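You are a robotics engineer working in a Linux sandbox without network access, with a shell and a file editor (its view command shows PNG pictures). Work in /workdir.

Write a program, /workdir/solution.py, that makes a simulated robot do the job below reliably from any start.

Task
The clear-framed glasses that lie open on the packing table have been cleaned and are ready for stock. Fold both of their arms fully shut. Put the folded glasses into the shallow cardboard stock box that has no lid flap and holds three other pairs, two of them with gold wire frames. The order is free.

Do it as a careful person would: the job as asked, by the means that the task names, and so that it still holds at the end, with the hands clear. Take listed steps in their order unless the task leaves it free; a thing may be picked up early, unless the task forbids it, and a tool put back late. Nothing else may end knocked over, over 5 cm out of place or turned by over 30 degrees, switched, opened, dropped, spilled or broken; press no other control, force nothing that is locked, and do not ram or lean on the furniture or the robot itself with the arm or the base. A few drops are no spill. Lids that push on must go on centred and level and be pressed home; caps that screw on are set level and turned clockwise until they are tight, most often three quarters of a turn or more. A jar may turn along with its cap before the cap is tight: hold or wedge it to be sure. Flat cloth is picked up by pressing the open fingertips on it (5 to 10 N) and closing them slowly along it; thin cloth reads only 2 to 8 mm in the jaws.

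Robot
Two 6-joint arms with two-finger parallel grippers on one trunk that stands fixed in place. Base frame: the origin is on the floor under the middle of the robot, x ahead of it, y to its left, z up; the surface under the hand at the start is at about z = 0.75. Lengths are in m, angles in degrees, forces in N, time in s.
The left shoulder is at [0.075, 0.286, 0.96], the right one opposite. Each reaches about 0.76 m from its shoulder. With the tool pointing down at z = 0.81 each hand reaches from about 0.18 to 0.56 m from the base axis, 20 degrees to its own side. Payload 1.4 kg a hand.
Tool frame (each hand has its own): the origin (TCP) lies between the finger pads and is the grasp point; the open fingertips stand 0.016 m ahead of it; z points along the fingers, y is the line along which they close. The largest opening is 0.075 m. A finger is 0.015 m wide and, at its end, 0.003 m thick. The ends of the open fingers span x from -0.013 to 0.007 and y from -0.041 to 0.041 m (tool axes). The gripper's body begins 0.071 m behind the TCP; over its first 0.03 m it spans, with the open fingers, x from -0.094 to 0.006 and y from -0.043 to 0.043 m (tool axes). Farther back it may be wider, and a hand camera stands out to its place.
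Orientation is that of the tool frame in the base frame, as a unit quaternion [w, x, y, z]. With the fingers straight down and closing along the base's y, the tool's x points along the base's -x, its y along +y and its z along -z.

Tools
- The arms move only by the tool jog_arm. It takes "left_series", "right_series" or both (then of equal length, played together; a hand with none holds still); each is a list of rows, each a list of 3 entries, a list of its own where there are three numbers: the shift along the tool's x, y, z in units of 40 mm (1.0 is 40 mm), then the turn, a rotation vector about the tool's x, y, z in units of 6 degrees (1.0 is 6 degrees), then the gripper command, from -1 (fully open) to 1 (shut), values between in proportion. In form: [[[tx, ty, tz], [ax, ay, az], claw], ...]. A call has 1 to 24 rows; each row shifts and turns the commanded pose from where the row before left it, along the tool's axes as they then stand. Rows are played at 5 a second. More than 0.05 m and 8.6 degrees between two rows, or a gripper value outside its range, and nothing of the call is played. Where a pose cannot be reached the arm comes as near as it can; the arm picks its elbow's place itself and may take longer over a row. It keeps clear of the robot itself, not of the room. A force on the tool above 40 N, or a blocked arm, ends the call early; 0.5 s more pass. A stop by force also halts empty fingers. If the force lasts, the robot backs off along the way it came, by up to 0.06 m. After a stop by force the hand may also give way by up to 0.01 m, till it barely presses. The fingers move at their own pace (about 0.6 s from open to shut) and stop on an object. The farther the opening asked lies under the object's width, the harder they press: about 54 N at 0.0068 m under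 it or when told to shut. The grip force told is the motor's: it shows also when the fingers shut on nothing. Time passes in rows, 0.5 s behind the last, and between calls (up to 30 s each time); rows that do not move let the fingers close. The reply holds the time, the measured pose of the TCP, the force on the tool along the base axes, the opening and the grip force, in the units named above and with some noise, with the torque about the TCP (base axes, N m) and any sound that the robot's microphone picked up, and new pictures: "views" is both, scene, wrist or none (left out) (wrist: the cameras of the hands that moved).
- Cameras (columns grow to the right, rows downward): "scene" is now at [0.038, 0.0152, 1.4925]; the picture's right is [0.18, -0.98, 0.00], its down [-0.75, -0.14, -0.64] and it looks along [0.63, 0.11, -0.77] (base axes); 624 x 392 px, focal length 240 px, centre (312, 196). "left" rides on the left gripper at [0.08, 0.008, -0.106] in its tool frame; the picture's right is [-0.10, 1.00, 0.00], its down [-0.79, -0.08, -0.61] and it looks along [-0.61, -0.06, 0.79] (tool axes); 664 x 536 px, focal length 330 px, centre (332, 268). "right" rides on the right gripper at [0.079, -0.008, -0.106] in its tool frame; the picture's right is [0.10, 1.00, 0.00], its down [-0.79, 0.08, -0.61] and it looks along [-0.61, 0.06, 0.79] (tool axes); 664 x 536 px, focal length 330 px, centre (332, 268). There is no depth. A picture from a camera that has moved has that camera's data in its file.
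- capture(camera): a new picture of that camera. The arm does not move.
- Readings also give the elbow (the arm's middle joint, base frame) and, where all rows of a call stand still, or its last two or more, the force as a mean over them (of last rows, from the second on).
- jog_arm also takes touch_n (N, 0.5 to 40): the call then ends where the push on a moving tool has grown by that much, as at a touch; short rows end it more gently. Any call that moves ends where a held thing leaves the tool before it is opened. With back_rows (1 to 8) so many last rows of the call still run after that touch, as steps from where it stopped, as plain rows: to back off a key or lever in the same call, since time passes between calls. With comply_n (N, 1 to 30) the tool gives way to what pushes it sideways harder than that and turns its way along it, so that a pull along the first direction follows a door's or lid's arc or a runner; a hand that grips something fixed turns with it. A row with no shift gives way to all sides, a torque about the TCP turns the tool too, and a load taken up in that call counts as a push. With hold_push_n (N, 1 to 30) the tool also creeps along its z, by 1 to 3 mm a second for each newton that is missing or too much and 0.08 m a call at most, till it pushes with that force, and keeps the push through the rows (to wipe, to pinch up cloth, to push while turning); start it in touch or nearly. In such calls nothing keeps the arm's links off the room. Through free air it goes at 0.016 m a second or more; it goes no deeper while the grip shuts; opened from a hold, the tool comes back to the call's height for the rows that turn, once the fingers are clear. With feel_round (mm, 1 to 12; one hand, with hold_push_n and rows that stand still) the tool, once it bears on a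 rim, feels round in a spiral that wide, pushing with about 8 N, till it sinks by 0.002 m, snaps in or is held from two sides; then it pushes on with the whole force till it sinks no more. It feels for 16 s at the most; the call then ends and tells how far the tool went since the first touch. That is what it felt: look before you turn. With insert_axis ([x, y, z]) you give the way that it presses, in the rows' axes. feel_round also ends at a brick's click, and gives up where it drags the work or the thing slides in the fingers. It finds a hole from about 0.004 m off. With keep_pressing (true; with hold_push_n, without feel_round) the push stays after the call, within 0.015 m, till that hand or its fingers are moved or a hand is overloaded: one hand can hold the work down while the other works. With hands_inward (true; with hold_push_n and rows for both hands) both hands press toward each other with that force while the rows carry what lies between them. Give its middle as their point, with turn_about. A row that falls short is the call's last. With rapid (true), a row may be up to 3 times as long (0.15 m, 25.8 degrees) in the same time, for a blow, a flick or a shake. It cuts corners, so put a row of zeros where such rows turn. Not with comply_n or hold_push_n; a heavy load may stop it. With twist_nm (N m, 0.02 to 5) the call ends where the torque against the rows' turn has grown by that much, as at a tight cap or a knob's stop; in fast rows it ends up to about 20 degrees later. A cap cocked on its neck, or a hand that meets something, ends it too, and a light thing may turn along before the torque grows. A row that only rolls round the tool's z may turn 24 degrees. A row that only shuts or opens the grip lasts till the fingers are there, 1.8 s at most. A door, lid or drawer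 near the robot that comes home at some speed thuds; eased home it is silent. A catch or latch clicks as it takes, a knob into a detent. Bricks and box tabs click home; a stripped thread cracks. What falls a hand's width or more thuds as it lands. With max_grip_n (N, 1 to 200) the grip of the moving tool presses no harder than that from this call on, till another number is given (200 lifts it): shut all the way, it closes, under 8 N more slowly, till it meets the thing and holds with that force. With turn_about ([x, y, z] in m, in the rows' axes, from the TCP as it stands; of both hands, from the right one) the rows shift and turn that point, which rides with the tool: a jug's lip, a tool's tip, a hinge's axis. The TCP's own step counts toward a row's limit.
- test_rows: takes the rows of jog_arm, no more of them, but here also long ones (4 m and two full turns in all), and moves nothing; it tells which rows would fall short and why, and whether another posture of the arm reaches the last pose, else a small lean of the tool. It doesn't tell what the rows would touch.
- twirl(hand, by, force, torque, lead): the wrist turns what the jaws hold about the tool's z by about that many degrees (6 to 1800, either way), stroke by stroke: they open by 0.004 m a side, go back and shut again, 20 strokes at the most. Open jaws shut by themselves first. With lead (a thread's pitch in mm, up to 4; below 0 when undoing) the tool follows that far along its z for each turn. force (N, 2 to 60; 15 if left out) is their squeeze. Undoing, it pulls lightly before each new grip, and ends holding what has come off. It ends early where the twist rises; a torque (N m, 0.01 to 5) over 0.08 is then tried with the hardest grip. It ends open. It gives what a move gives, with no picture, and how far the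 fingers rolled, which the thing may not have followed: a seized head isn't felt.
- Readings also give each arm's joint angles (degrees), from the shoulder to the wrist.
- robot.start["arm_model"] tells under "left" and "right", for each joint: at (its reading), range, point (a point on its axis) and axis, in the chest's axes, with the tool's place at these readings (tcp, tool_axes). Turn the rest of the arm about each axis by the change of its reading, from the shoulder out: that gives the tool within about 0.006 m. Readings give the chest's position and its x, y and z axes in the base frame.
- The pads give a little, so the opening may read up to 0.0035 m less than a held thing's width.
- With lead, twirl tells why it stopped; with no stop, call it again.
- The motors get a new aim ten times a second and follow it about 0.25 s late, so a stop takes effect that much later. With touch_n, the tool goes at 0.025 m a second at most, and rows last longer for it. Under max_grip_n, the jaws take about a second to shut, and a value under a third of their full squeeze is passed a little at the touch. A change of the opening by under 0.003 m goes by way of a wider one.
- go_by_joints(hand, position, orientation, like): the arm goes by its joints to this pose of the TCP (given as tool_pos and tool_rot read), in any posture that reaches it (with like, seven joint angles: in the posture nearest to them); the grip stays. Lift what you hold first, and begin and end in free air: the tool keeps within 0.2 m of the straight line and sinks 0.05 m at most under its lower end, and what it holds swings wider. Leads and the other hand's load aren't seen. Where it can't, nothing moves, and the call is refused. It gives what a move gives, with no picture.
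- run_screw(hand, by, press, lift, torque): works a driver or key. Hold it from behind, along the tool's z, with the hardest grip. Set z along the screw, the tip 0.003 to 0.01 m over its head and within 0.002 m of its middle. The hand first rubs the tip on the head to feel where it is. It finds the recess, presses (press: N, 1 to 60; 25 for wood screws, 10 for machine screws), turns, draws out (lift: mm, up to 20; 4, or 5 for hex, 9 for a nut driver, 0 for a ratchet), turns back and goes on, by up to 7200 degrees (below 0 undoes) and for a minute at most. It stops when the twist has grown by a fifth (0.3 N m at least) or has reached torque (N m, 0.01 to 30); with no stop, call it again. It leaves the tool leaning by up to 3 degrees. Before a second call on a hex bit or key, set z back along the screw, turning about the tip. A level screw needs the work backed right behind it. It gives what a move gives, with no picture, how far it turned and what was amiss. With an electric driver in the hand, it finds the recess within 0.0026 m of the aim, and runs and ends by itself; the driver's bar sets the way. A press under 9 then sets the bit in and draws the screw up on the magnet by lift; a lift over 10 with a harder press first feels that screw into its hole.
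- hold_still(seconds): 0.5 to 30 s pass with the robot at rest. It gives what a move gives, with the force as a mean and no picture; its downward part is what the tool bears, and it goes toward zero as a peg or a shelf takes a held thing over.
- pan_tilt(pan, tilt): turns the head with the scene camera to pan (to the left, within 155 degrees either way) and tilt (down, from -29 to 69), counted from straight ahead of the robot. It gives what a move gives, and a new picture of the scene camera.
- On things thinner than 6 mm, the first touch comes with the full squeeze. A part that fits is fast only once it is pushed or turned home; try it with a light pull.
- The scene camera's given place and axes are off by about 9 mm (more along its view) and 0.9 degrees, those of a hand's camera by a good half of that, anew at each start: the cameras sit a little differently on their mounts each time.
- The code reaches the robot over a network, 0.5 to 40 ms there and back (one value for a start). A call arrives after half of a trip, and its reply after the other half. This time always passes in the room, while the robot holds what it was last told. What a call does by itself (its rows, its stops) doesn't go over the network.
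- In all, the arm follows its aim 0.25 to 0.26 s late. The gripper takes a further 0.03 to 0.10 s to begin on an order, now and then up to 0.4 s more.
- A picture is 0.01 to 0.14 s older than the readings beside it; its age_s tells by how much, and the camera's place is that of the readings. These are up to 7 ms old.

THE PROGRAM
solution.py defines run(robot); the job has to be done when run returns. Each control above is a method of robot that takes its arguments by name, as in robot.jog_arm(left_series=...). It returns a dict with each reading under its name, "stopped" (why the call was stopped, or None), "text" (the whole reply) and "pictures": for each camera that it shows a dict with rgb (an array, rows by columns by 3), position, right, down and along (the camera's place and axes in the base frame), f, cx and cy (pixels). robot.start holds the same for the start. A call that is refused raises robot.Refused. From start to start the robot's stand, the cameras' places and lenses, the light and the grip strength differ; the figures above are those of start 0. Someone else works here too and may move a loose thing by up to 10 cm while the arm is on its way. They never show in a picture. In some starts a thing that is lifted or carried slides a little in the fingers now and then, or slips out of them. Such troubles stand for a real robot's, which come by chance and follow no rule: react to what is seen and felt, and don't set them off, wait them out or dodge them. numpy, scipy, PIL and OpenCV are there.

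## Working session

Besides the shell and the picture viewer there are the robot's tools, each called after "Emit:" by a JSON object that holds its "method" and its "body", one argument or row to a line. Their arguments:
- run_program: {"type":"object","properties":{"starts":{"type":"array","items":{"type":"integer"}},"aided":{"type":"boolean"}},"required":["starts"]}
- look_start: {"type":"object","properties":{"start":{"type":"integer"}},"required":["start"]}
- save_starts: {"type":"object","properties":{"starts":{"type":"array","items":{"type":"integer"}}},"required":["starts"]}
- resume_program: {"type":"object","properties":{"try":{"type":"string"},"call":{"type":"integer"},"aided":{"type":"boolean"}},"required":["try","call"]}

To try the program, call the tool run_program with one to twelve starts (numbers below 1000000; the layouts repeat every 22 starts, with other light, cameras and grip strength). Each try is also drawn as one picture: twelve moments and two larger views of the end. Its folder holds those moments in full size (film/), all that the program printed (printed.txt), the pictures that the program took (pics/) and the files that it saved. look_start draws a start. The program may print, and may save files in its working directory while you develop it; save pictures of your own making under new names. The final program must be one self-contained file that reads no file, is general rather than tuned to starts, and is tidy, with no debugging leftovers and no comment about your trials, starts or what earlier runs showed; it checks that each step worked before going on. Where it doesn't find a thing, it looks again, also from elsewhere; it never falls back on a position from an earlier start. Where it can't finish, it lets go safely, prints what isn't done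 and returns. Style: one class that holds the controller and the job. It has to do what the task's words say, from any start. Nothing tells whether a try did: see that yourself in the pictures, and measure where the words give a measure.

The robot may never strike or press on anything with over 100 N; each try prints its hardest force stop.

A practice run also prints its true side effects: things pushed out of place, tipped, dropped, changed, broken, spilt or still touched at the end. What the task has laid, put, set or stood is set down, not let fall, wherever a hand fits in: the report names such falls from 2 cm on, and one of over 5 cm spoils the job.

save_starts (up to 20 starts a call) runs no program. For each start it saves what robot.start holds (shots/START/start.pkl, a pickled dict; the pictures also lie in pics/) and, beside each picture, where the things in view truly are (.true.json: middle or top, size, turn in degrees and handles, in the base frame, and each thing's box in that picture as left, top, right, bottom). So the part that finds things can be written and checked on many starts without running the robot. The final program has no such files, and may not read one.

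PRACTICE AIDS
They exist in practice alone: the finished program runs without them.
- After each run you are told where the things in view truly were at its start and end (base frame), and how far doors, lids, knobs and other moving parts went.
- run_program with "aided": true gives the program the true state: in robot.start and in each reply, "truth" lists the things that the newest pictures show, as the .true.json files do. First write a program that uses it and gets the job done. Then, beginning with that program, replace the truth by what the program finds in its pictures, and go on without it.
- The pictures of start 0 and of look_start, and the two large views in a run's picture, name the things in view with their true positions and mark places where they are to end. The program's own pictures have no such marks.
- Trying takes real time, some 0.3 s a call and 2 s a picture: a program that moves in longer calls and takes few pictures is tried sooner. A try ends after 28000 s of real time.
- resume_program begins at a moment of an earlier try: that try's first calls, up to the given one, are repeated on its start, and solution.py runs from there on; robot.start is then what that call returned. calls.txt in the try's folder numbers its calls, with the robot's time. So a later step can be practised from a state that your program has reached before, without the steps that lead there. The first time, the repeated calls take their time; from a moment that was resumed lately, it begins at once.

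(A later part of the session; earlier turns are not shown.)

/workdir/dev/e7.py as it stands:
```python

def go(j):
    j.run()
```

```bash
cd /workdir && wc -l src/*.py dev/dbg.py dev/e7.py && cat src/a_head.py src/b_vision.py
```

```text
  160 src/a_head.py
  284 src/b_vision.py
  208 src/c_arms.py
  409 src/d_job.py
   88 dev/dbg.py
    3 dev/e7.py
 1152 total
"""Fold the clear-framed glasses and put them into the open stock box."""
import itertools
from collections import namedtuple

import cv2
import numpy as np
from scipy.ndimage import map_coordinates
from scipy.optimize import least_squares
from scipy.spatial.transform import Rotation

HANDS = ("left", "right")
SIDE_OF = {"left": 1, "right": -1}
TABLE_Z = 0.75
UP = np.array([0.0, 0.0, 1.0])
JAW_SPAN = 0.075
GRIP_FORCE = 15
JOINTS = [0, 1, 3, 4, 5, 6]
JOINT_LAG = np.array([0.18, 0.68, 0.3, 0.15, 0.22, 0.2])    # degrees that a moving joint trails its command
EASY_BEND, LEAST_BEND = 48.0, 30.0      # degrees of the elbow: a straighter arm is hard to steer
TIP = np.array([0.001, 0.0, 0.016])     # the fingertips in the tool frame
FINGER_EDGE = 0.007                     # tool x of the fingers' straight edge
# Outermost points of the open hand: fingers, body and camera.
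HAND_POINTS = np.array([[x, side * y, z] for side in (-1, 1) for x, y, z in (
    (0.0, 0.038, 0.016), (0.007, 0.044, -0.015), (-0.025, 0.044, -0.015), (0.007, 0.052, -0.04), (-0.045, 0.052, -0.04),
    (0.007, 0.06, -0.07), (-0.09, 0.05, -0.07), (0.1, 0.022, -0.11))])

# Hand cameras: place and axes (right, down, along) in the left tool's frame; the right one is its mirror image.
CAMERA_PLACE = np.array([0.0795, 0.0077, -0.106])
CAMERA_AXES = np.array([[-0.097, 0.995, 0.0], [-0.787, -0.077, -0.612], [-0.609, -0.060, 0.791]])
# The open fingers in the left hand's picture: each apex in the tool frame, and the outline below it in pixels.
FINGER_APEX = np.array([[0.0065, -0.0391, 0.016], [0.0065, 0.0391, 0.016]])
FINGER_OUTLINE = (
    [(-32, 40), (-24, 30), (-17, 20), (-9.7, 10), (-3.2, 1), (0, 0), (3.4, 1.3), (6.3, 10), (9.2, 20), (10, 30)],
    [(-4.4, 30), (-5.2, 20), (-4.5, 10), (-3.8, 1.3), (0, 0), (2.7, 1), (10.2, 10), (18.7, 20), (27, 30), (37, 40)])

# The glasses' own frame: origin between the hinges, x from the left hinge to the right one,
# y back along the open arms, z along the hinge pins toward the lower edge of the lenses.
HINGE_X = 0.0673
LENS_X = 0.0345
SIDES = np.array([-1, 1])
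SHUT = np.array([85.0, 88.0])
FOLD_DOUBT = 7.0                        # degrees by which the cameras may misread a shut arm
RIM = 1e-3 * np.array([
    [59.5, -6.4, 12.7], [56.8, -6.7, 21.9], [51.3, -7.3, 29.5], [43.4, -8.0, 34.1], [34.5, -8.7, 35.7],
    [25.6, -9.2, 34.4], [17.8, -9.6, 29.4], [12.7, -9.7, 21.7], [9.6, -9.8, 12.7], [9.9, -9.8, 2.5],
    [16.4, -9.6, -5.5], [26.1, -9.2, -7.7], [34.5, -8.7, -7.5], [43.1, -8.1, -8.1], [52.7, -7.2, -5.5],
    [58.8, -6.5, 2.6], [59.5, -6.4, 12.7]])
BRIDGE = 1e-3 * np.array([[-6, -10.7, 3.7], [-2, -10.7, 2.8], [2, -10.7, 2.8], [6, -10.7, 3.7]])
END_PIECE = 1e-3 * np.array([[61.5, -6.2, 0.5], [65.5, -5.2, 0.2], [67.0, -2.5, 0]])
TEMPLE = 1e-3 * np.array([[0.5, 6, 0], [0.3, 69, 0], [-0.1, 81, 0.2], [-0.7, 93, 2.7], [-1.1, 105, 8.0],
                          [-1.4, 117, 16.0], [-1.6, 128, 25.5]])

# The box's own frame: origin on the table under its middle, x along its length.
BOX_HALF = np.array([0.125, 0.083])
BOX_HEIGHT = 0.058
BOX_WALL = 0.006
STOCK_HEIGHT = 0.027                    # the pairs that lie in it reach this high
BERTH = (0.015, 0.031)                  # the glasses go this far from its middle, toward the near end and side

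Pose = namedtuple("Pose", "p R")
Camera = namedtuple("Camera", "rgb p R f centre tool opening")
Sighting = namedtuple("Sighting", "pose folds support score")
BoxSighting = namedtuple("BoxSighting", "pose support score")


class Trouble(Exception):
    """A step could not be done."""


def turn(axis, degrees):
    return Rotation.from_rotvec(np.radians(degrees) * np.asarray(axis, float)).as_matrix()


def heading(degrees):
    return np.array([np.cos(np.radians(degrees)), np.sin(np.radians(degrees)), 0.0])


def azimuth(vector):
    return float(np.degrees(np.arctan2(vector[1], vector[0])))


def wrap(degrees):
    return (degrees + 180.0) % 360.0 - 180.0


def rotvec(R):
    return Rotation.from_matrix(R).as_rotvec()


def pointing(yaw, lean=0.0, toward=None):
    """Tool axes with the fingers down and the camera facing `yaw`, then leant so that the tips point `toward`."""
    toward = yaw if toward is None else toward
    return turn(heading(toward - 90), lean) @ turn(UP, yaw) @ np.diag([-1.0, 1.0, -1.0])


def apply(pose, points):
    return np.asarray(points) @ pose.R.T + pose.p


def compose(a, b):
    return Pose(apply(a, b.p), a.R @ b.R)


def inverse(pose):
    return Pose(-pose.R.T @ pose.p, pose.R.T)


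def shifted(pose, by):
    return Pose(pose.p + by, pose.R)


def level(pose):
    """The pose brought down on the table, with only its yaw kept."""
    return Pose(np.r_[pose.p[:2], TABLE_Z], turn(UP, azimuth(pose.R[:, 0])))


def resample(line, count):
    """Evenly spaced points on a polyline, and its direction at each."""
    line = np.asarray(line, float)
    run_ = np.r_[0, np.cumsum(np.linalg.norm(np.diff(line, axis=0), axis=1))]
    at = (np.arange(2 * count + 1) / (2 * count)) * run_[-1]
    dense = np.stack([np.interp(at, run_, column) for column in line.T], axis=1)
    along = dense[2::2] - dense[:-2:2]
    return dense[1::2], along / np.linalg.norm(along, axis=1, keepdims=True)


def project(camera, points):
    local = (np.asarray(points) - camera.p) @ camera.R
    return camera.f * local[..., :2] / np.maximum(local[..., 2:], 0.01) + camera.centre


def back_project(camera, pixels, height):
    pixels = np.asarray(pixels, float)
    rays = np.concatenate([(pixels - camera.centre) / camera.f, np.ones(pixels.shape[:-1] + (1,))], -1) @ camera.R.T
    return camera.p + rays * (height - camera.p[2]) / np.minimum(rays[..., 2:], -1e-3)


def sample(image, pixels, order=1):
    return map_coordinates(image, [pixels[..., 1], pixels[..., 0]], order=order)


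def temple_points(points, side, fold, origin=1.0):
    """Points of an arm of the glasses, folded by so many degrees, in the glasses' frame."""
    return (np.asarray(points) @ turn(UP, fold).T + [origin * HINGE_X, 0, 0]) * [side, 1, 1]


FRONT_POINTS, FRONT_ALONG = (np.vstack(part) for part in zip(
    resample(RIM * [-1, 1, 1], 28), resample(RIM, 28), resample(BRIDGE, 3),
    resample(END_PIECE * [-1, 1, 1], 3), resample(END_PIECE, 3)))
TEMPLE_POINTS, TEMPLE_ALONG = resample(TEMPLE, 24)
PART = np.r_[np.zeros(len(FRONT_POINTS), int), np.ones(24, int), np.full(24, 2)]


def wire(folds):
    """The whole wire model: points and directions."""
    points = [temple_points(TEMPLE_POINTS, side, fold) for side, fold in zip(SIDES, folds)]
    along = [temple_points(TEMPLE_ALONG, side, fold, 0.0) for side, fold in zip(SIDES, folds)]
    return np.vstack([FRONT_POINTS] + points), np.vstack([FRONT_ALONG] + along)


FOLD_CHOICES = np.arange(0.0, 89.0, 2.75)
FOLDED_TEMPLES = np.array([[temple_points(TEMPLE_POINTS[1::2], side, fold) for fold in FOLD_CHOICES] for side in SIDES])


def resting(face, folds):
    """The glasses on the table at zero yaw: standing upside down (face 0), lenses up (1) or lenses down (-1)."""
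    if face:
        return Pose(np.array([0, 0, 0.0075 if face > 0 else 0.0125]), turn([0, 1, 0], -4 * (face > 0)) @ turn([1, 0, 0], -85 if face > 0 else 90))
    lean = np.interp(min(folds), (0, 45, 70, 80, 85), (5.8, 7.0, 11.0, 19.0, 30.0))
    return Pose(np.array([0, 0, 0.0095 - 0.00017 * lean]), turn([1, 0, 0], -lean))


def facing(pose):
    """1 if the lenses look up, -1 if down, 0 if the glasses stand."""
    return int(np.round(-0.7 * pose.R[2, 1]))


def visible(camera, points):
    """Which points are in the picture and not behind the fingers that the camera rides on."""
    pixels = project(camera, points)
    inside = ((pixels > 2) & (pixels < np.array(camera.rgb.shape[1::-1]) - 3)).all(axis=-1)
    if camera.tool is None:
        return inside
    eye, local = apply(inverse(camera.tool), camera.p), apply(inverse(camera.tool), points)
    share = (eye[0] - FINGER_EDGE) / np.maximum(eye[0] - local[..., 0], 1e-6)
    crossing = eye + share[..., None] * (local - eye)
    up, out = TIP[2] - crossing[..., 2], np.abs(crossing[..., 1]) - camera.opening / 2
    return inside & ~((share < 1) & (up > -0.002) & (out < 0.005 + 0.3 * up) & ((out > -0.004) | (up > 0.07)))


def warmth(camera):
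    """How much more red than blue the picture is: 0 for grey things, 0.5 and more for cardboard and gold."""
    colour = np.log(cv2.GaussianBlur(camera.rgb.astype(np.float32), (0, 0), 1.0) + 10.0)
    red = colour[..., 0] - colour[..., 2]
    grey = (np.abs(red) < 0.3) & (colour.max(axis=2) < np.log(120)) & (colour.max(axis=2) > np.log(45))
    return red - (np.median(red[grey]) if grey.any() else 0.0)


def pale_lines(camera, distance):
    """0..1 where something thin and colourless is paler than its surroundings, smoothed to peak along its middle;
    and where the surroundings are too bright for the clear frame to show."""
    scale = camera.f / distance
    grey = np.log(cv2.GaussianBlur(camera.rgb.min(axis=2).astype(np.float32), (0, 0), 0.6) + 12.0)
    size = 2 * int(round(0.007 * scale)) + 3
    rise = cv2.morphologyEx(grey, cv2.MORPH_TOPHAT, cv2.getStructuringElement(cv2.MORPH_ELLIPSE, (size, size)))
    lines = np.clip((rise - 0.14) / 0.3, 0, 1)
    if camera.tool is not None:
        lines *= np.clip((0.38 - warmth(camera)) / 0.15, 0, 1)
    return cv2.GaussianBlur(lines, (0, 0), max(0.0013 * scale, 0.5)), grey - rise > np.log(110)


def line_evidence(lines, scale):
    """The pale lines made wider, and counted against clutter, for coarse searches."""
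    size = 2 * int(round(0.001 * scale + 0.3)) + 1
    wide = cv2.GaussianBlur(cv2.dilate(lines, np.ones((size, size))), (0, 0), max(0.002 * scale, 0.6))
    return wide - cv2.GaussianBlur(wide, (0, 0), 0.012 * scale)


def grid(centre, half, step):
    offsets = np.arange(-half, half + step / 2, step)
    x, y = np.meshgrid(centre[0] + offsets, centre[1] + offsets)
    return np.stack([x.ravel(), y.ravel(), np.full(x.size, centre[2])], axis=1)


def nudged(pose, change):
    """The pose shifted by the first three numbers and turned by the next three (degrees)."""
    return Pose(pose.p + change[:3], Rotation.from_rotvec(np.radians(change[3:6])).as_matrix() @ pose.R)


def picture_normals(camera, points, along):
    at = project(camera, points)
    tangent = project(camera, points + 1e-3 * along) - at
    return at, tangent[:, ::-1] * [-1, 1] / (np.linalg.norm(tangent, axis=1, keepdims=True) + 1e-9)


def pull(pixels, x, target, normal, usable, noise):
    """Robust steps on the unit-free unknowns x that bring pixels(x) onto their targets along the normals."""
    for _ in range(3):
        now = pixels(x)
        miss = ((now - target) * normal).sum(axis=1)
        slope = np.stack([((pixels(x + 0.01 * e) - now) * normal).sum(axis=1) / 0.01 for e in np.eye(len(x))], axis=1)
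        weight = usable / (noise ** 2 + miss ** 2) / 4
        x = x - np.linalg.solve(slope.T @ (weight[:, None] * slope) + np.eye(len(x)), slope.T @ (weight * miss) + x)
    return x


def fit_glasses(camera, lines, glare, pose, folds, spread, reaches=(7, 5, 3.5, 2.5, 2)):
    """Pull the wire model onto the pale lines. `spread` is the doubt in place (m), axes and folds (degrees)."""
    doubt = np.repeat(spread, (3, 3, 2))
    scale = camera.f / np.linalg.norm(pose.p - camera.p)

    def model(x):
        return nudged(pose, x * doubt), np.clip(folds + (x * doubt)[6:], -5, SHUT + 3)

    def pixels(x):
        moved, angles = model(x)
        return project(camera, apply(moved, wire(angles)[0]))

    x = np.zeros(8)
    for reach in reaches:
        moved, angles = model(x)
        points, along = wire(angles)
        points = apply(moved, points)
        at, normal = picture_normals(camera, points, along @ moved.R.T)
        steps = np.linspace(-1, 1, 41) * max(reach * 1e-3 * scale, 1.5)
        profile = sample(lines, at[:, None] + normal[:, None] * steps[:, None])
        peak = (profile[:, 1:-1] >= profile[:, :-2]) & (profile[:, 1:-1] > profile[:, 2:]) & (profile[:, 1:-1] > 0.3)
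        offset = steps[1:-1][np.where(peak, np.abs(steps[1:-1]), np.inf).argmin(axis=1)]
        shown = visible(camera, points)
        close = (np.linalg.norm(at[:, None] - at, axis=2) < 0.0048 * scale) & shown
        merged = (close & (np.linalg.norm(points[:, None] - points, axis=2) > 0.009)).any(axis=1)
        usable = shown * peak.any(axis=1) * np.where(merged, 0.1, 1.0)
        x = pull(pixels, x, at + normal * offset[:, None], normal, usable, max(0.00025 * reach * scale, 0.4))
    moved, angles = model(x)
    on_line = sample(lines, pixels(x)) > 0.4
    shown = visible(camera, apply(moved, wire(angles)[0])) & (on_line | ~sample(glare, pixels(x), 0))
    support = [(on_line & shown)[PART == part].sum() / max(shown[PART == part].sum(), least)
               for part, least in enumerate((20, 5, 5))]
    covered = np.unique(np.round(pixels(x)[on_line & shown] / (0.004 * scale)), axis=0)
    return Sighting(moved, angles, np.array(support), len(covered) - 0.5 * (shown & ~on_line).sum())


def match_glasses(camera, trials, folds, spread, tries=4):
    """The best fit of the glasses from trials of (axes, places); `folds` is what the arms are thought to be at."""
    distance = np.linalg.norm(trials[0][1].mean(axis=0) - camera.p)
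    lines, glare = pale_lines(camera, distance)
    wide = line_evidence(lines, camera.f / distance)
    doubt = np.minimum(0.02 * ((FOLD_CHOICES - folds[:, None]) / spread[2]) ** 2, 0.15 if spread[2] > 4 else 9.0)
    found = []
    for R, places in trials:
        front = sample(wide, project(camera, places[:, None] + FRONT_POINTS[::2] @ R.T), 0).mean(axis=1)
        best = np.argsort(-front)[:50]
        arms = sample(wide, project(camera, places[best, None, None, None] + FOLDED_TEMPLES @ R.T), 0).mean(axis=3)
        score = front[best] + 0.5 * (arms - doubt).max(axis=2).sum(axis=1)
        i = score.argmax()
        found.append((score[i], Pose(places[best[i]], R), FOLD_CHOICES[(arms[i] - doubt).argmax(axis=1)]))
    found.sort(key=lambda entry: -entry[0])
    fits = [fit_glasses(camera, lines, glare, *entry[1:], spread) for entry in found[:tries]]
    best = max(fits, key=lambda fit: fit.score + 100 * sample(lines, project(camera, apply(fit.pose, wire(fit.folds)[0]))).mean())
    return fit_glasses(camera, lines, glare, best.pose, best.folds, spread, (3, 2, 2))


def trials_near(camera, pose, slack, doubt):
    """Poses within `slack` of this one, sideways and in depth as the camera sees it, and rolled by up to `doubt`."""
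    ray = (pose.p - camera.p) / np.linalg.norm(pose.p - camera.p)
    shifts = grid(np.zeros(3), slack, 0.002)[:, :2] @ np.linalg.svd(ray[None])[2][1:]
    rolls = 4.0 * np.arange(-np.ceil(doubt / 5), np.ceil(doubt / 5) + 1)
    return [(pose.R, pose.p[None])] + [(turn(ray, roll) @ pose.R, pose.p + depth * ray + shifts)
                                       for depth in (-slack / 2, 0, slack / 2) for roll in rolls]


def trials_in_grip(tool, held):
    """Poses that the glasses can take by sliding and turning between the pads."""
    shifts = grid(np.zeros(3), 0.014, 0.002)[:, [0, 2, 1]]
    turned = [compose(Pose(np.zeros(3), turn([0, 1, 0], angle)), held) for angle in range(-21, 22, 3)]
    return [(tool.R @ pose.R, apply(tool, pose.p + shifts)) for pose in turned]


def trials_on_table(rest, places, yaws):
    return [(turn(UP, yaw) @ rest.R, places + rest.p) for yaw in yaws]


def trials_in_box(box):
    """Poses of folded glasses that lie lengthwise on the pairs in the box, which lie crosswise."""
    places = grid(np.zeros(3), 0.07, 0.004)
    places = apply(box, places[np.abs(places[:, 1]) < 0.07] + (STOCK_HEIGHT + 0.008) * UP)
    return [(box.R @ turn(UP, yaw + end) @ turn([1, 0, 0], roll), places)
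            for yaw in range(-42, 43, 7) for end in (0, 180) for roll in range(0, 360, 15)]


def box_walls(count=14):
    """For each wall of the box: its outward direction, and points along its foot."""
    for k in range(4):
        out, side = heading(90 * k), heading(90 * k + 90)
        yield out, BOX_HALF[k % 2] * out + np.linspace(-0.9, 0.9, count)[:, None] * BOX_HALF[1 - k % 2] * side


def box_distance(box, points):
    """How far outside the box's footprint these points lie."""
    return np.linalg.norm(np.maximum(np.abs(apply(inverse(box), points)[..., :2]) - BOX_HALF, 0), axis=-1)


def search_box(camera, places, yaws):
    """Where an outline of the box's size has cardboard inside and none outside, as a lid flap or a neighbour would give."""
    cardboard = np.clip((warmth(camera) - 0.2) / 0.2, 0, 1)
    found = []
    for yaw in yaws:
        R, score = turn(UP, yaw), 0.0
        for out, foot in box_walls(6):
            out, foot = R @ out, places[:, None] + foot @ R.T
            near = ((camera.p - foot) @ out > 0)[..., None]
            edge = np.where(near, foot, foot + BOX_HEIGHT * UP)
            inner, outer = edge + 0.008 * np.where(near, UP, -out), edge + 0.008 * out
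            step = sample(cardboard, project(camera, inner), 0) - sample(cardboard, project(camera, outer), 0)
            score = score + (step * visible(camera, outer)).mean(axis=1) / 4
        found += [(score[i], Pose(places[i], R)) for i in np.argsort(-score)[:1]]
    return [pose for _, pose in sorted(found, key=lambda entry: -entry[0])[:3]]


def fit_box(camera, bright, pose, spread, reaches):
    """Pull the box's edges onto steps in brightness: the rim is paler than both its sides, a wall than the table."""
    scale = camera.f / np.linalg.norm(pose.p - camera.p)
    edges = []
    for out, foot in box_walls():
        edges += [(foot + BOX_HEIGHT * UP, out, -out), (foot + BOX_HEIGHT * UP - BOX_WALL * out, out, out)]
        if (apply(inverse(pose), camera.p) - foot[0]) @ out > 0.01:
            edges.append((foot, out, UP))
    points = np.vstack([line for line, _, _ in edges])
    along = np.vstack([np.tile(np.cross(UP, out), (len(line), 1)) for line, out, _ in edges])
    paler = np.vstack([np.tile(side, (len(line), 1)) for line, _, side in edges])
    doubt, x = np.repeat(spread, 3), np.zeros(6)

    def pixels(x):
        return project(camera, apply(nudged(pose, x * doubt), points))

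    for reach in reaches:
        moved = nudged(pose, x * doubt)
        at, normal = picture_normals(camera, apply(moved, points), along @ moved.R.T)
        normal *= np.sign(((project(camera, apply(moved, points + 1e-3 * paler)) - at) * normal).sum(axis=1))[:, None]
        steps = np.linspace(-1, 1, 61) * max(reach * 1e-3 * scale, 1.5)
        spots, half = at[:, None] + normal[:, None] * steps[:, None], max(0.001 * scale, 0.8) * normal[:, None]
        rise = np.minimum(sample(bright, spots + half), sample(bright, spots + 2 * half)) - sample(bright, spots - half)
        best = (rise * (1 - 0.5 * (steps / steps[-1]) ** 2)).argmax(axis=1)
        shown = visible(camera, apply(moved, points))
        usable = shown & (rise[np.arange(len(at)), best] > 0.06)
        x = pull(pixels, x, at + normal * steps[best, None], normal, usable, max(0.0002 * reach * scale, 0.4))
    return BoxSighting(nudged(pose, x * doubt), usable.sum() / max(shown.sum(), 50), usable.sum() - (shown & ~usable).sum())


def match_box(camera, starts, spread, reaches=(24, 14, 8, 4, 2)):
    """The best fit of the box from these starting poses."""
    scale = camera.f / np.linalg.norm(starts[0].p - camera.p)
    bright = np.log(cv2.GaussianBlur(camera.rgb[..., 0].astype(np.float32), (0, 0), max(0.0006 * scale, 0.5)) + 10.0)
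    return max((fit_box(camera, bright, pose, spread, reaches) for pose in starts), key=lambda fit: fit.score)


def pinching(lean, end=-1):
    """The tool's pose in the glasses' frame when it holds a rim beside the bridge, leaning along the frame."""
    R = pointing(90 + 90 * end, lean)
    return Pose(np.array([0.014 * end, -0.0097, 0.009]) - R @ TIP, R)


def lying(face, end):
    """A frame in the middle of flat-lying glasses: z up, x from the lens at `end` toward the other one."""
    x, z = np.array([-end, 0, 0]), np.array([0, -face, 0])
    return Pose(np.array([0, -0.0087, 0.014]), np.c_[x, np.cross(z, x), z])


def clasping(lean, end, face):
    """The tool's pose in the glasses' frame when it spans the rim of one lens from above."""
    R = pointing(0, lean)
    depth, behind = (0.012, 0.009) if face > 0 else (0.004, 0.0045)
    corner = [-LENS_X - behind + depth * np.tan(np.radians(lean)), 0, -depth]
    return compose(lying(face, end), Pose(corner - R @ [FINGER_EDGE, 0, TIP[2]], R))


def above(grip, face, height):
    """A grip drawn back by `height` on its way in."""
    return shifted(grip, height * np.array([0, -face, 1 - abs(face)]))


def footing(glasses):
    """The frame on the table under the glasses."""
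    return Pose(glasses.pose.p - resting(facing(glasses.pose), glasses.folds).p, turn(UP, azimuth(glasses.pose.R[:, 0])))


def toppler(y, height):
    """The tool's pose, from the table under standing glasses, when both fingers overhang the lenses."""
    R = pointing(-90, 42)
    return Pose(np.array([0, y, height]) - R @ [FINGER_EDGE, 0, TIP[2]], R)


def pusher(side, fold):
    """The tool's pose in the glasses' frame when the straight edge of its shut fingers touches an arm from behind."""
    R = pointing(90 - 90 * side, 58, -90)
    return Pose(temple_points([0.0, 0.072, -0.0085], side, fold) - R @ [FINGER_EDGE, 0, TIP[2]], R)


# The glasses while they are folded, from the work spot; and the left tool between pushes, in their frame.
FOLDING = Pose(np.array([0, 0, 0.028]), turn([1, 0, 0], 10))
STANDBY = Pose(np.array([0, 0.17, 0.09]), pointing(-90, 50, -90))
FOLDING_GRIPS = [pinching(lean) for lean in (15, 20, 25, 30)]
```

```bash
cd /workdir && cat src/c_arms.py dev/dbg.py dev/e7.py
```

```text
class Job:
    def __init__(self, robot):
        self.robot = robot
        self.reply = robot.start
        self.aim = {hand: self.tool(hand) for hand in HANDS}
        self.opening = {hand: min(self.reply[hand + "_width"], JAW_SPAN) for hand in HANDS}
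        self.holder, self.held, self.grip_width, self.safe_place = None, None, 0.0, None
        self.box, self.folded = None, False
        self.table = dict.fromkeys(HANDS, TABLE_Z)
        self.mount = {}
        for hand, mirror in zip(HANDS, (1, -1)):
            flip = np.array([1, mirror, 1])
            axes = (CAMERA_AXES * flip).T * [mirror, 1, 1]
            self.mount[hand] = Pose(CAMERA_PLACE * flip, Rotation.from_matrix(axes).as_matrix())

    # ---------------------------------------------------------------- the arms

    def tool(self, hand):
        w, x, y, z = self.reply[hand + "_tool_rot"]
        return Pose(np.array(self.reply[hand + "_tool_pos"]), Rotation.from_quat([x, y, z, w]).as_matrix())

    def joints(self, hand):
        return np.array(self.reply[hand + "_joint angles"])[JOINTS]

    def shoulder(self, hand):
        """The point of the table plane under the arm's first joint."""
        return np.r_[self.forward(hand, self.joints(hand))[1][0, :2], TABLE_Z]

    def forward(self, hand, joints):
        """The tool's pose at these joint angles, with each joint's point and axis."""
        arm = self.robot.start["arm_model"][hand]
        link = Pose(np.array(self.robot.start["chest position"]), np.array(self.robot.start["chest axes"]).T)
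        points, axes = [], []
        for index, angle in zip(JOINTS, joints):
            point, axis = np.array(arm["point"][index]), np.array(arm["axis"][index])
            points.append(apply(link, point))
            axes.append(link.R @ axis)
            R = turn(axis, angle - arm["at"][index])
            link = compose(link, Pose(point - R @ point, R))
        return compose(link, Pose(np.array(arm["tcp"]), np.array(arm["tool_axes"]).T)), np.array(points), np.array(axes)

    def solve(self, hand, pose, joints=None, margin=3.0):
        """Joint angles that give this pose and keep a margin to the limits, or None."""
        limits = np.array(self.robot.start["arm_model"][hand]["range"])[JOINTS] + [margin, -margin]
        limits[2, 0] = max(limits[2, 0], 19.0 + margin)
        if joints is None:
            joints = np.array(self.robot.start["arm_model"][hand]["at"])[JOINTS] * [0, 1, 1, 0.5, 1, 0]
        for _ in range(40):
            joints = np.clip(joints, limits[:, 0], limits[:, 1])
            now, points, axes = self.forward(hand, joints)
            miss = np.r_[pose.p - now.p, 0.2 * rotvec(pose.R @ now.R.T)]
            if np.linalg.norm(miss) < 3e-4:
                return joints
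            slope = np.vstack([np.cross(axes, now.p - points).T, 0.2 * axes.T])
            step = np.degrees(slope.T @ np.linalg.solve(slope @ slope.T + 1e-4 * np.eye(6), miss))
            joints = joints + step * min(1.0, 20.0 / np.abs(step).max())
        return None

    def bend(self, hand, *poses):
        """The least bend of the elbow among these poses, 0 if one is out of reach. A straight arm is hard to steer."""
        postures = [self.solve(hand, pose) for pose in poses]
        return min(0.0 if joints is None else joints[2] for joints in postures)

    @staticmethod
    def between(start, goal, step):
        spin = rotvec(goal.R @ start.R.T)
        count = int(max(np.linalg.norm(goal.p - start.p) / step, np.degrees(np.linalg.norm(spin)) / min(8, 400 * step))) + 1
        return [Pose(start.p + (goal.p - start.p) * k, Rotation.from_rotvec(spin * k).as_matrix() @ start.R)
                for k in np.arange(1, count + 1) / count]

    def plan(self, hand, start, waypoints, step):
        """Row-sized poses on straight lines through the waypoints, and the joint angles at each."""
        path, postures = [start], [self.joints(hand)]
        for goal in waypoints:
            path += self.between(path[-1], goal, step)
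        for pose in path[1:]:
            postures.append(self.solve(hand, pose, postures[-1], margin=0.0))
            if postures[-1] is None:
                raise Trouble(f"the {hand} hand cannot reach {np.round(pose.p, 3)}")
        return path[1:], postures[1:]

    def swing(self, hand, goal, step=0.035):
        """Row-sized poses of a free move in which all joints turn evenly."""
        start, end = self.solve(hand, self.aim[hand], self.joints(hand), margin=0.0), self.solve(hand, goal)
        if end is None:
            raise Trouble(f"the {hand} hand cannot reach {np.round(goal.p, 3)}")
        start = self.joints(hand) if start is None else start
        path = [self.aim[hand]]
        for share in np.linspace(0, 1, int(np.abs(end - start).max() / 4) + 2)[1:]:
            path += self.between(path[-1], self.forward(hand, start + share * (end - start))[0], step)
        return path[1:]

    def send(self, paths, **options):
        """Play paths of poses, one per hand. Returns why the arms stopped early, or None."""
        length = max(len(path) for path in paths.values())
        for first in range(0, length, 24):
            series, before = {}, dict(self.aim)
            for hand, path in paths.items():
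                rows = series[hand + "_series"] = []
                for index in range(first, min(first + 24, length)):
                    goal = path[min(index, len(path) - 1)]
                    step = compose(inverse(self.aim[hand]), goal)
                    claw = float(np.clip(1 - 2 * self.opening[hand] / JAW_SPAN, -1, 1))
                    rows.append([(step.p / 0.04).tolist(), (np.degrees(rotvec(step.R)) / 6).tolist(), claw])
                    self.aim[hand] = goal
            try:
                self.reply = self.robot.jog_arm(**series, **options)
            except self.robot.Refused as refusal:
                self.aim = before
                return str(refusal)
            if self.reply["stopped"]:
                for hand in paths:
                    self.aim[hand] = self.tool(hand)
                return self.reply["stopped"]
        return None

    def play(self, paths):
        stopped = self.send(paths)
        if stopped:
            raise Trouble(f"a move was stopped ({stopped})")

    def move(self, hand, *waypoints, step=0.02):
        self.play({hand: self.plan(hand, self.aim[hand], waypoints, step)[0]})

    def lead(self, hand, postures):
        """Command each joint ahead of these postures by as much as its friction holds it back."""
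        last = self.joints(hand)
        command = self.solve(hand, self.aim[hand], last, margin=-2.0)
        if command is None or np.abs(command - last).max() > 4 or np.linalg.norm(self.reply[hand + "_force"]) > 28:
            raise Trouble(f"something holds the {hand} hand back")
        ahead, poses = command - last, []
        for joints in postures:
            way = np.sign(joints - last) * (np.abs(joints - last) > 0.12)
            ahead = np.where((way != 0) & (way * ahead < 0.5 * JOINT_LAG), way * JOINT_LAG, ahead)
            poses.append(self.forward(hand, joints + ahead)[0])
            last = joints
        self.move(hand, *poses, step=0.04)

    def guide(self, hand, *waypoints, step=0.01, tolerance=0.0018):
        """An exact move, in short stretches, and then corrections by the least turn of the joints."""
        goal, postures = waypoints[-1], self.plan(hand, self.tool(hand), waypoints, step)[1]
        for first in range(0, len(postures), 3):
            self.lead(hand, postures[first:first + 3])
        for attempt in range(8):
            now = self.tool(hand)
            if np.linalg.norm(goal.p - now.p) < tolerance + 0.0002 * attempt:
                return
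            _, points, axes = self.forward(hand, self.joints(hand))
            slope = np.vstack([np.cross(axes, now.p - points).T, 0.1 * axes.T])
            miss = np.r_[goal.p - now.p, 0.1 * rotvec(goal.R @ now.R.T)]
            change = np.linalg.solve(slope.T @ slope + 1e-3 * np.eye(6), slope.T @ miss)
            self.lead(hand, [self.joints(hand) + np.degrees(change)])
        if np.linalg.norm(goal.p - self.tool(hand).p) > tolerance + 0.006:
            raise Trouble(f"the {hand} hand does not get to its place")

    def settle(self, hand, pose):
        """A short, slow move without corrections, so that the soft joints yield to what the hand meets."""
        self.lead(hand, self.plan(hand, self.tool(hand), [pose], 0.003)[1])

    def jaws(self, hand, opening, force=200):
        self.opening[hand] = opening
        self.send({hand: [self.aim[hand]]}, max_grip_n=force)
        return self.reply[hand + "_width"]

    # ---------------------------------------------------------------- the cameras

    @staticmethod
    def camera(picture, pose=None, tool=None, opening=0.0):
        pose = pose or Pose(np.array(picture["position"]), np.c_[picture["right"], picture["down"], picture["along"]])
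        return Camera(np.asarray(picture["rgb"]), pose.p, pose.R, picture["f"],
                      np.array([picture["cx"], picture["cy"]]) - 0.5, tool, opening)

    def look(self, name):
        self.reply = self.robot.hold_still(seconds=0.5)
        picture = self.robot.capture(camera=name)["pictures"][name]
        if name == "scene":
            return self.camera(picture)
        tool = self.tool(name)
        return self.camera(picture, compose(tool, self.mount[name]), tool, self.reply[name + "_width"])

    def calibrate(self, hand, camera):
        """Correct where the camera sits on the hand from where it shows the open fingertips."""
        mirror = 1 if hand == "left" else -1
        camera = camera._replace(p=self.mount[hand].p, R=self.mount[hand].R)
        colour = np.log(cv2.GaussianBlur(camera.rgb.astype(np.float32), (0, 0), 0.7) + 10.0)
        apexes, found = FINGER_APEX * [1, mirror, 1], []
        for apex, outline in zip(apexes, FINGER_OUTLINE):
            points, along = resample(np.array(outline) * [mirror, 1], 40)
            normal = 1.5 * along[:, ::-1] * [-1, 1]
            best = project(camera, apex)
            for half, step in ((32, 1.0), (1.5, 0.25)):
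                spots = grid([*best, 0], half, step)[:, None, :2] + points
                edge = np.linalg.norm([sample(plane, spots + normal) - sample(plane, spots - normal)
                                       for plane in colour.transpose(2, 0, 1)], axis=0)
                score = np.sqrt(edge).mean(axis=1)
                best = (spots - points)[score.argmax(), 0]
            if (edge[score.argmax()] > 0.15).mean() < 0.7:
                return False
            found.append(best)

        def mounted(x):
            return camera._replace(p=camera.p + 1e-3 * x[:3], R=camera.R @ turn(UP, x[3]))

        fit = least_squares(lambda x: (project(mounted(x), apexes) - found).ravel(), np.zeros(4)).x
        if np.linalg.norm(fit[:3]) > 18 or abs(fit[3]) > 3:
            return False
        self.mount[hand] = Pose(mounted(fit).p, mounted(fit).R)
        return True


import pickle, re, traceback
np.set_printoptions(precision=4, suppress=True, linewidth=170)


class Dev(Job):
    verbose = True
    def __init__(self, robot):
        super().__init__(robot)
        self.n = 0; self.truth = robot.start.get("truth")
        cap = robot.capture
        class R:
            def __getattr__(_, k): return getattr(robot, k)
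            def jog_arm(_, **kw):
                o = robot.jog_arm(**kw)
                odd = [l for l in o["text"].split("\n") if "allow a turn" not in l and not re.match(r"(t|left_.*|right_.*|chest .*|head .*): [-\[0-9]", l)]
                if odd: open("texts.txt", "a").write(f"n{self.n} t{o['t']} stopped={o['stopped']} {odd}\n")
                return o
            def capture(_, **kw):
                o = cap(**kw); self.truth = o.get("truth"); return o
        self.robot = R()

    def look(self, name):
        cam = super().look(name); self.n += 1
        c = (*cam[:5], None if cam.tool is None else tuple(cam.tool), cam.opening)
        pickle.dump((name, c, {k: v for k, v in self.reply.items() if k != "pictures"}, self.truth), open(f"v{self.n:02d}.pkl", "wb"))
        return cam

    def tr(self):
        if not self.truth: return ""
        g = [t for t in self.truth if t["name"] == "clear glasses"]
        out = [f"G{t['centre']} y{t['yaw']} t{t['tilt']}" for t in g]
        for n in ("left temple arm", "right temple arm"):
            c = [t for t in self.truth if t["name"] == n and g and 0.06 < np.linalg.norm(np.array(t["pivot"]) - g[0]["centre"]) < 0.075]
            if c: out.append(f"{n[0]}={c[0]['now']}")
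        return " ".join(out)

    def draw(self, cam, pts, tag):
        im = cam.rgb[:, :, ::-1].copy()
        for u, v in zip(project(cam, pts), visible(cam, pts)):
            cv2.circle(im, tuple(np.round(np.clip(u, -999, 999) * 8).astype(int)), 6, (0, 0, 255) if v else (255, 100, 0), -1, cv2.LINE_AA, 3)
        cv2.putText(im, f"{self.n} {tag}", (5, 20), 0, .6, (0, 255, 255), 2)
        cv2.imwrite(f"o{self.n:02d}.png", im)

    def calibrate(self, hand, cam):
        ok = super().calibrate(hand, cam); self.say(f"[{self.n}] calib {hand} {ok} {self.mount[hand].p}"); return ok

    def note(self, cam, s, tag):
        if len(s) == 3:
            self.draw(cam, apply(s[0], np.vstack([f + BOX_HEIGHT * UP - w * o for o, f in box_walls() for w in (0, BOX_WALL)])), tag)
            tb = [t["top"] for t in self.truth or [] if t["name"] == "left stock box" and "top" in t]
            return self.say(f"[{self.n}] {tag} p{s[0].p} yaw {azimuth(s[0].R[:,0]):.1f} z{s[0].R[:,2].round(2)} sup {s[1]:.2f} | {tb}")
        self.draw(cam, apply(s.pose, wire(s.folds)[0]), tag)
        self.say(f"[{self.n}] t{self.reply['t']} {tag} p{s.pose.p} yaw {azimuth(s.pose.R[:,0]):.1f} z{s.pose.R[:,2].round(2)} x{s.pose.R[2,0]:.2f} folds{s.folds.round(1)} sup{s.support.round(2)} {s.score:.0f} | {self.tr()}")

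    def say(self, text):
        open("log.txt", "a").write(text + "\n")

    def state(self, h, goal=None, tag=""):
        goal = goal or self.aim[h]; t = self.tool(h)
        self.say(f"   {tag} {h} p{t.p} err{(1e3*(t.p-goal.p)).round(1)} {np.degrees(rotvec(t.R@goal.R.T)).round(1)} lead{(1e3*(self.aim[h].p-goal.p)).round(0)} F{self.reply[h+'_force']} w{self.reply[h+'_width']} g{self.reply[h+'_grasp_force']} {self.reply['stopped'] or ''}")

    def guide(self, hand, *w, **k):
        try: super().guide(hand, *w, **k)
        finally: self.state(hand, w[-1])

    def jaws(self, hand, *a, **k):
        r = super().jaws(hand, *a, **k); self.state(hand, tag="jaws"); return r


def _move(self, hand, *w, **k):
    try: Job.move(self, hand, *w, **k)
    finally:
        t = self.tool(hand)
        open("moves.txt", "a").write(f"n{self.n} t{self.reply['t']} {hand} aim{self.aim[hand].p} tool{t.p} d{(1e3*(t.p-self.aim[hand].p)).round(1)} rot{np.degrees(rotvec(t.R@self.aim[hand].R.T)).round(1)} F{self.reply[hand+'_force']} q{self.joints(hand)}\n")
Dev.move = _move


def _recover(self):
    self.say("!! " + traceback.format_exc().strip().split("\n")[-1]); Job.recover(self)
Dev.recover = _recover


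def run(robot):
    j = Dev(robot)
    try: go(j)
    except Exception: j.say(traceback.format_exc()); print(traceback.format_exc()[-300:])

def go(j):
    j.run()
```

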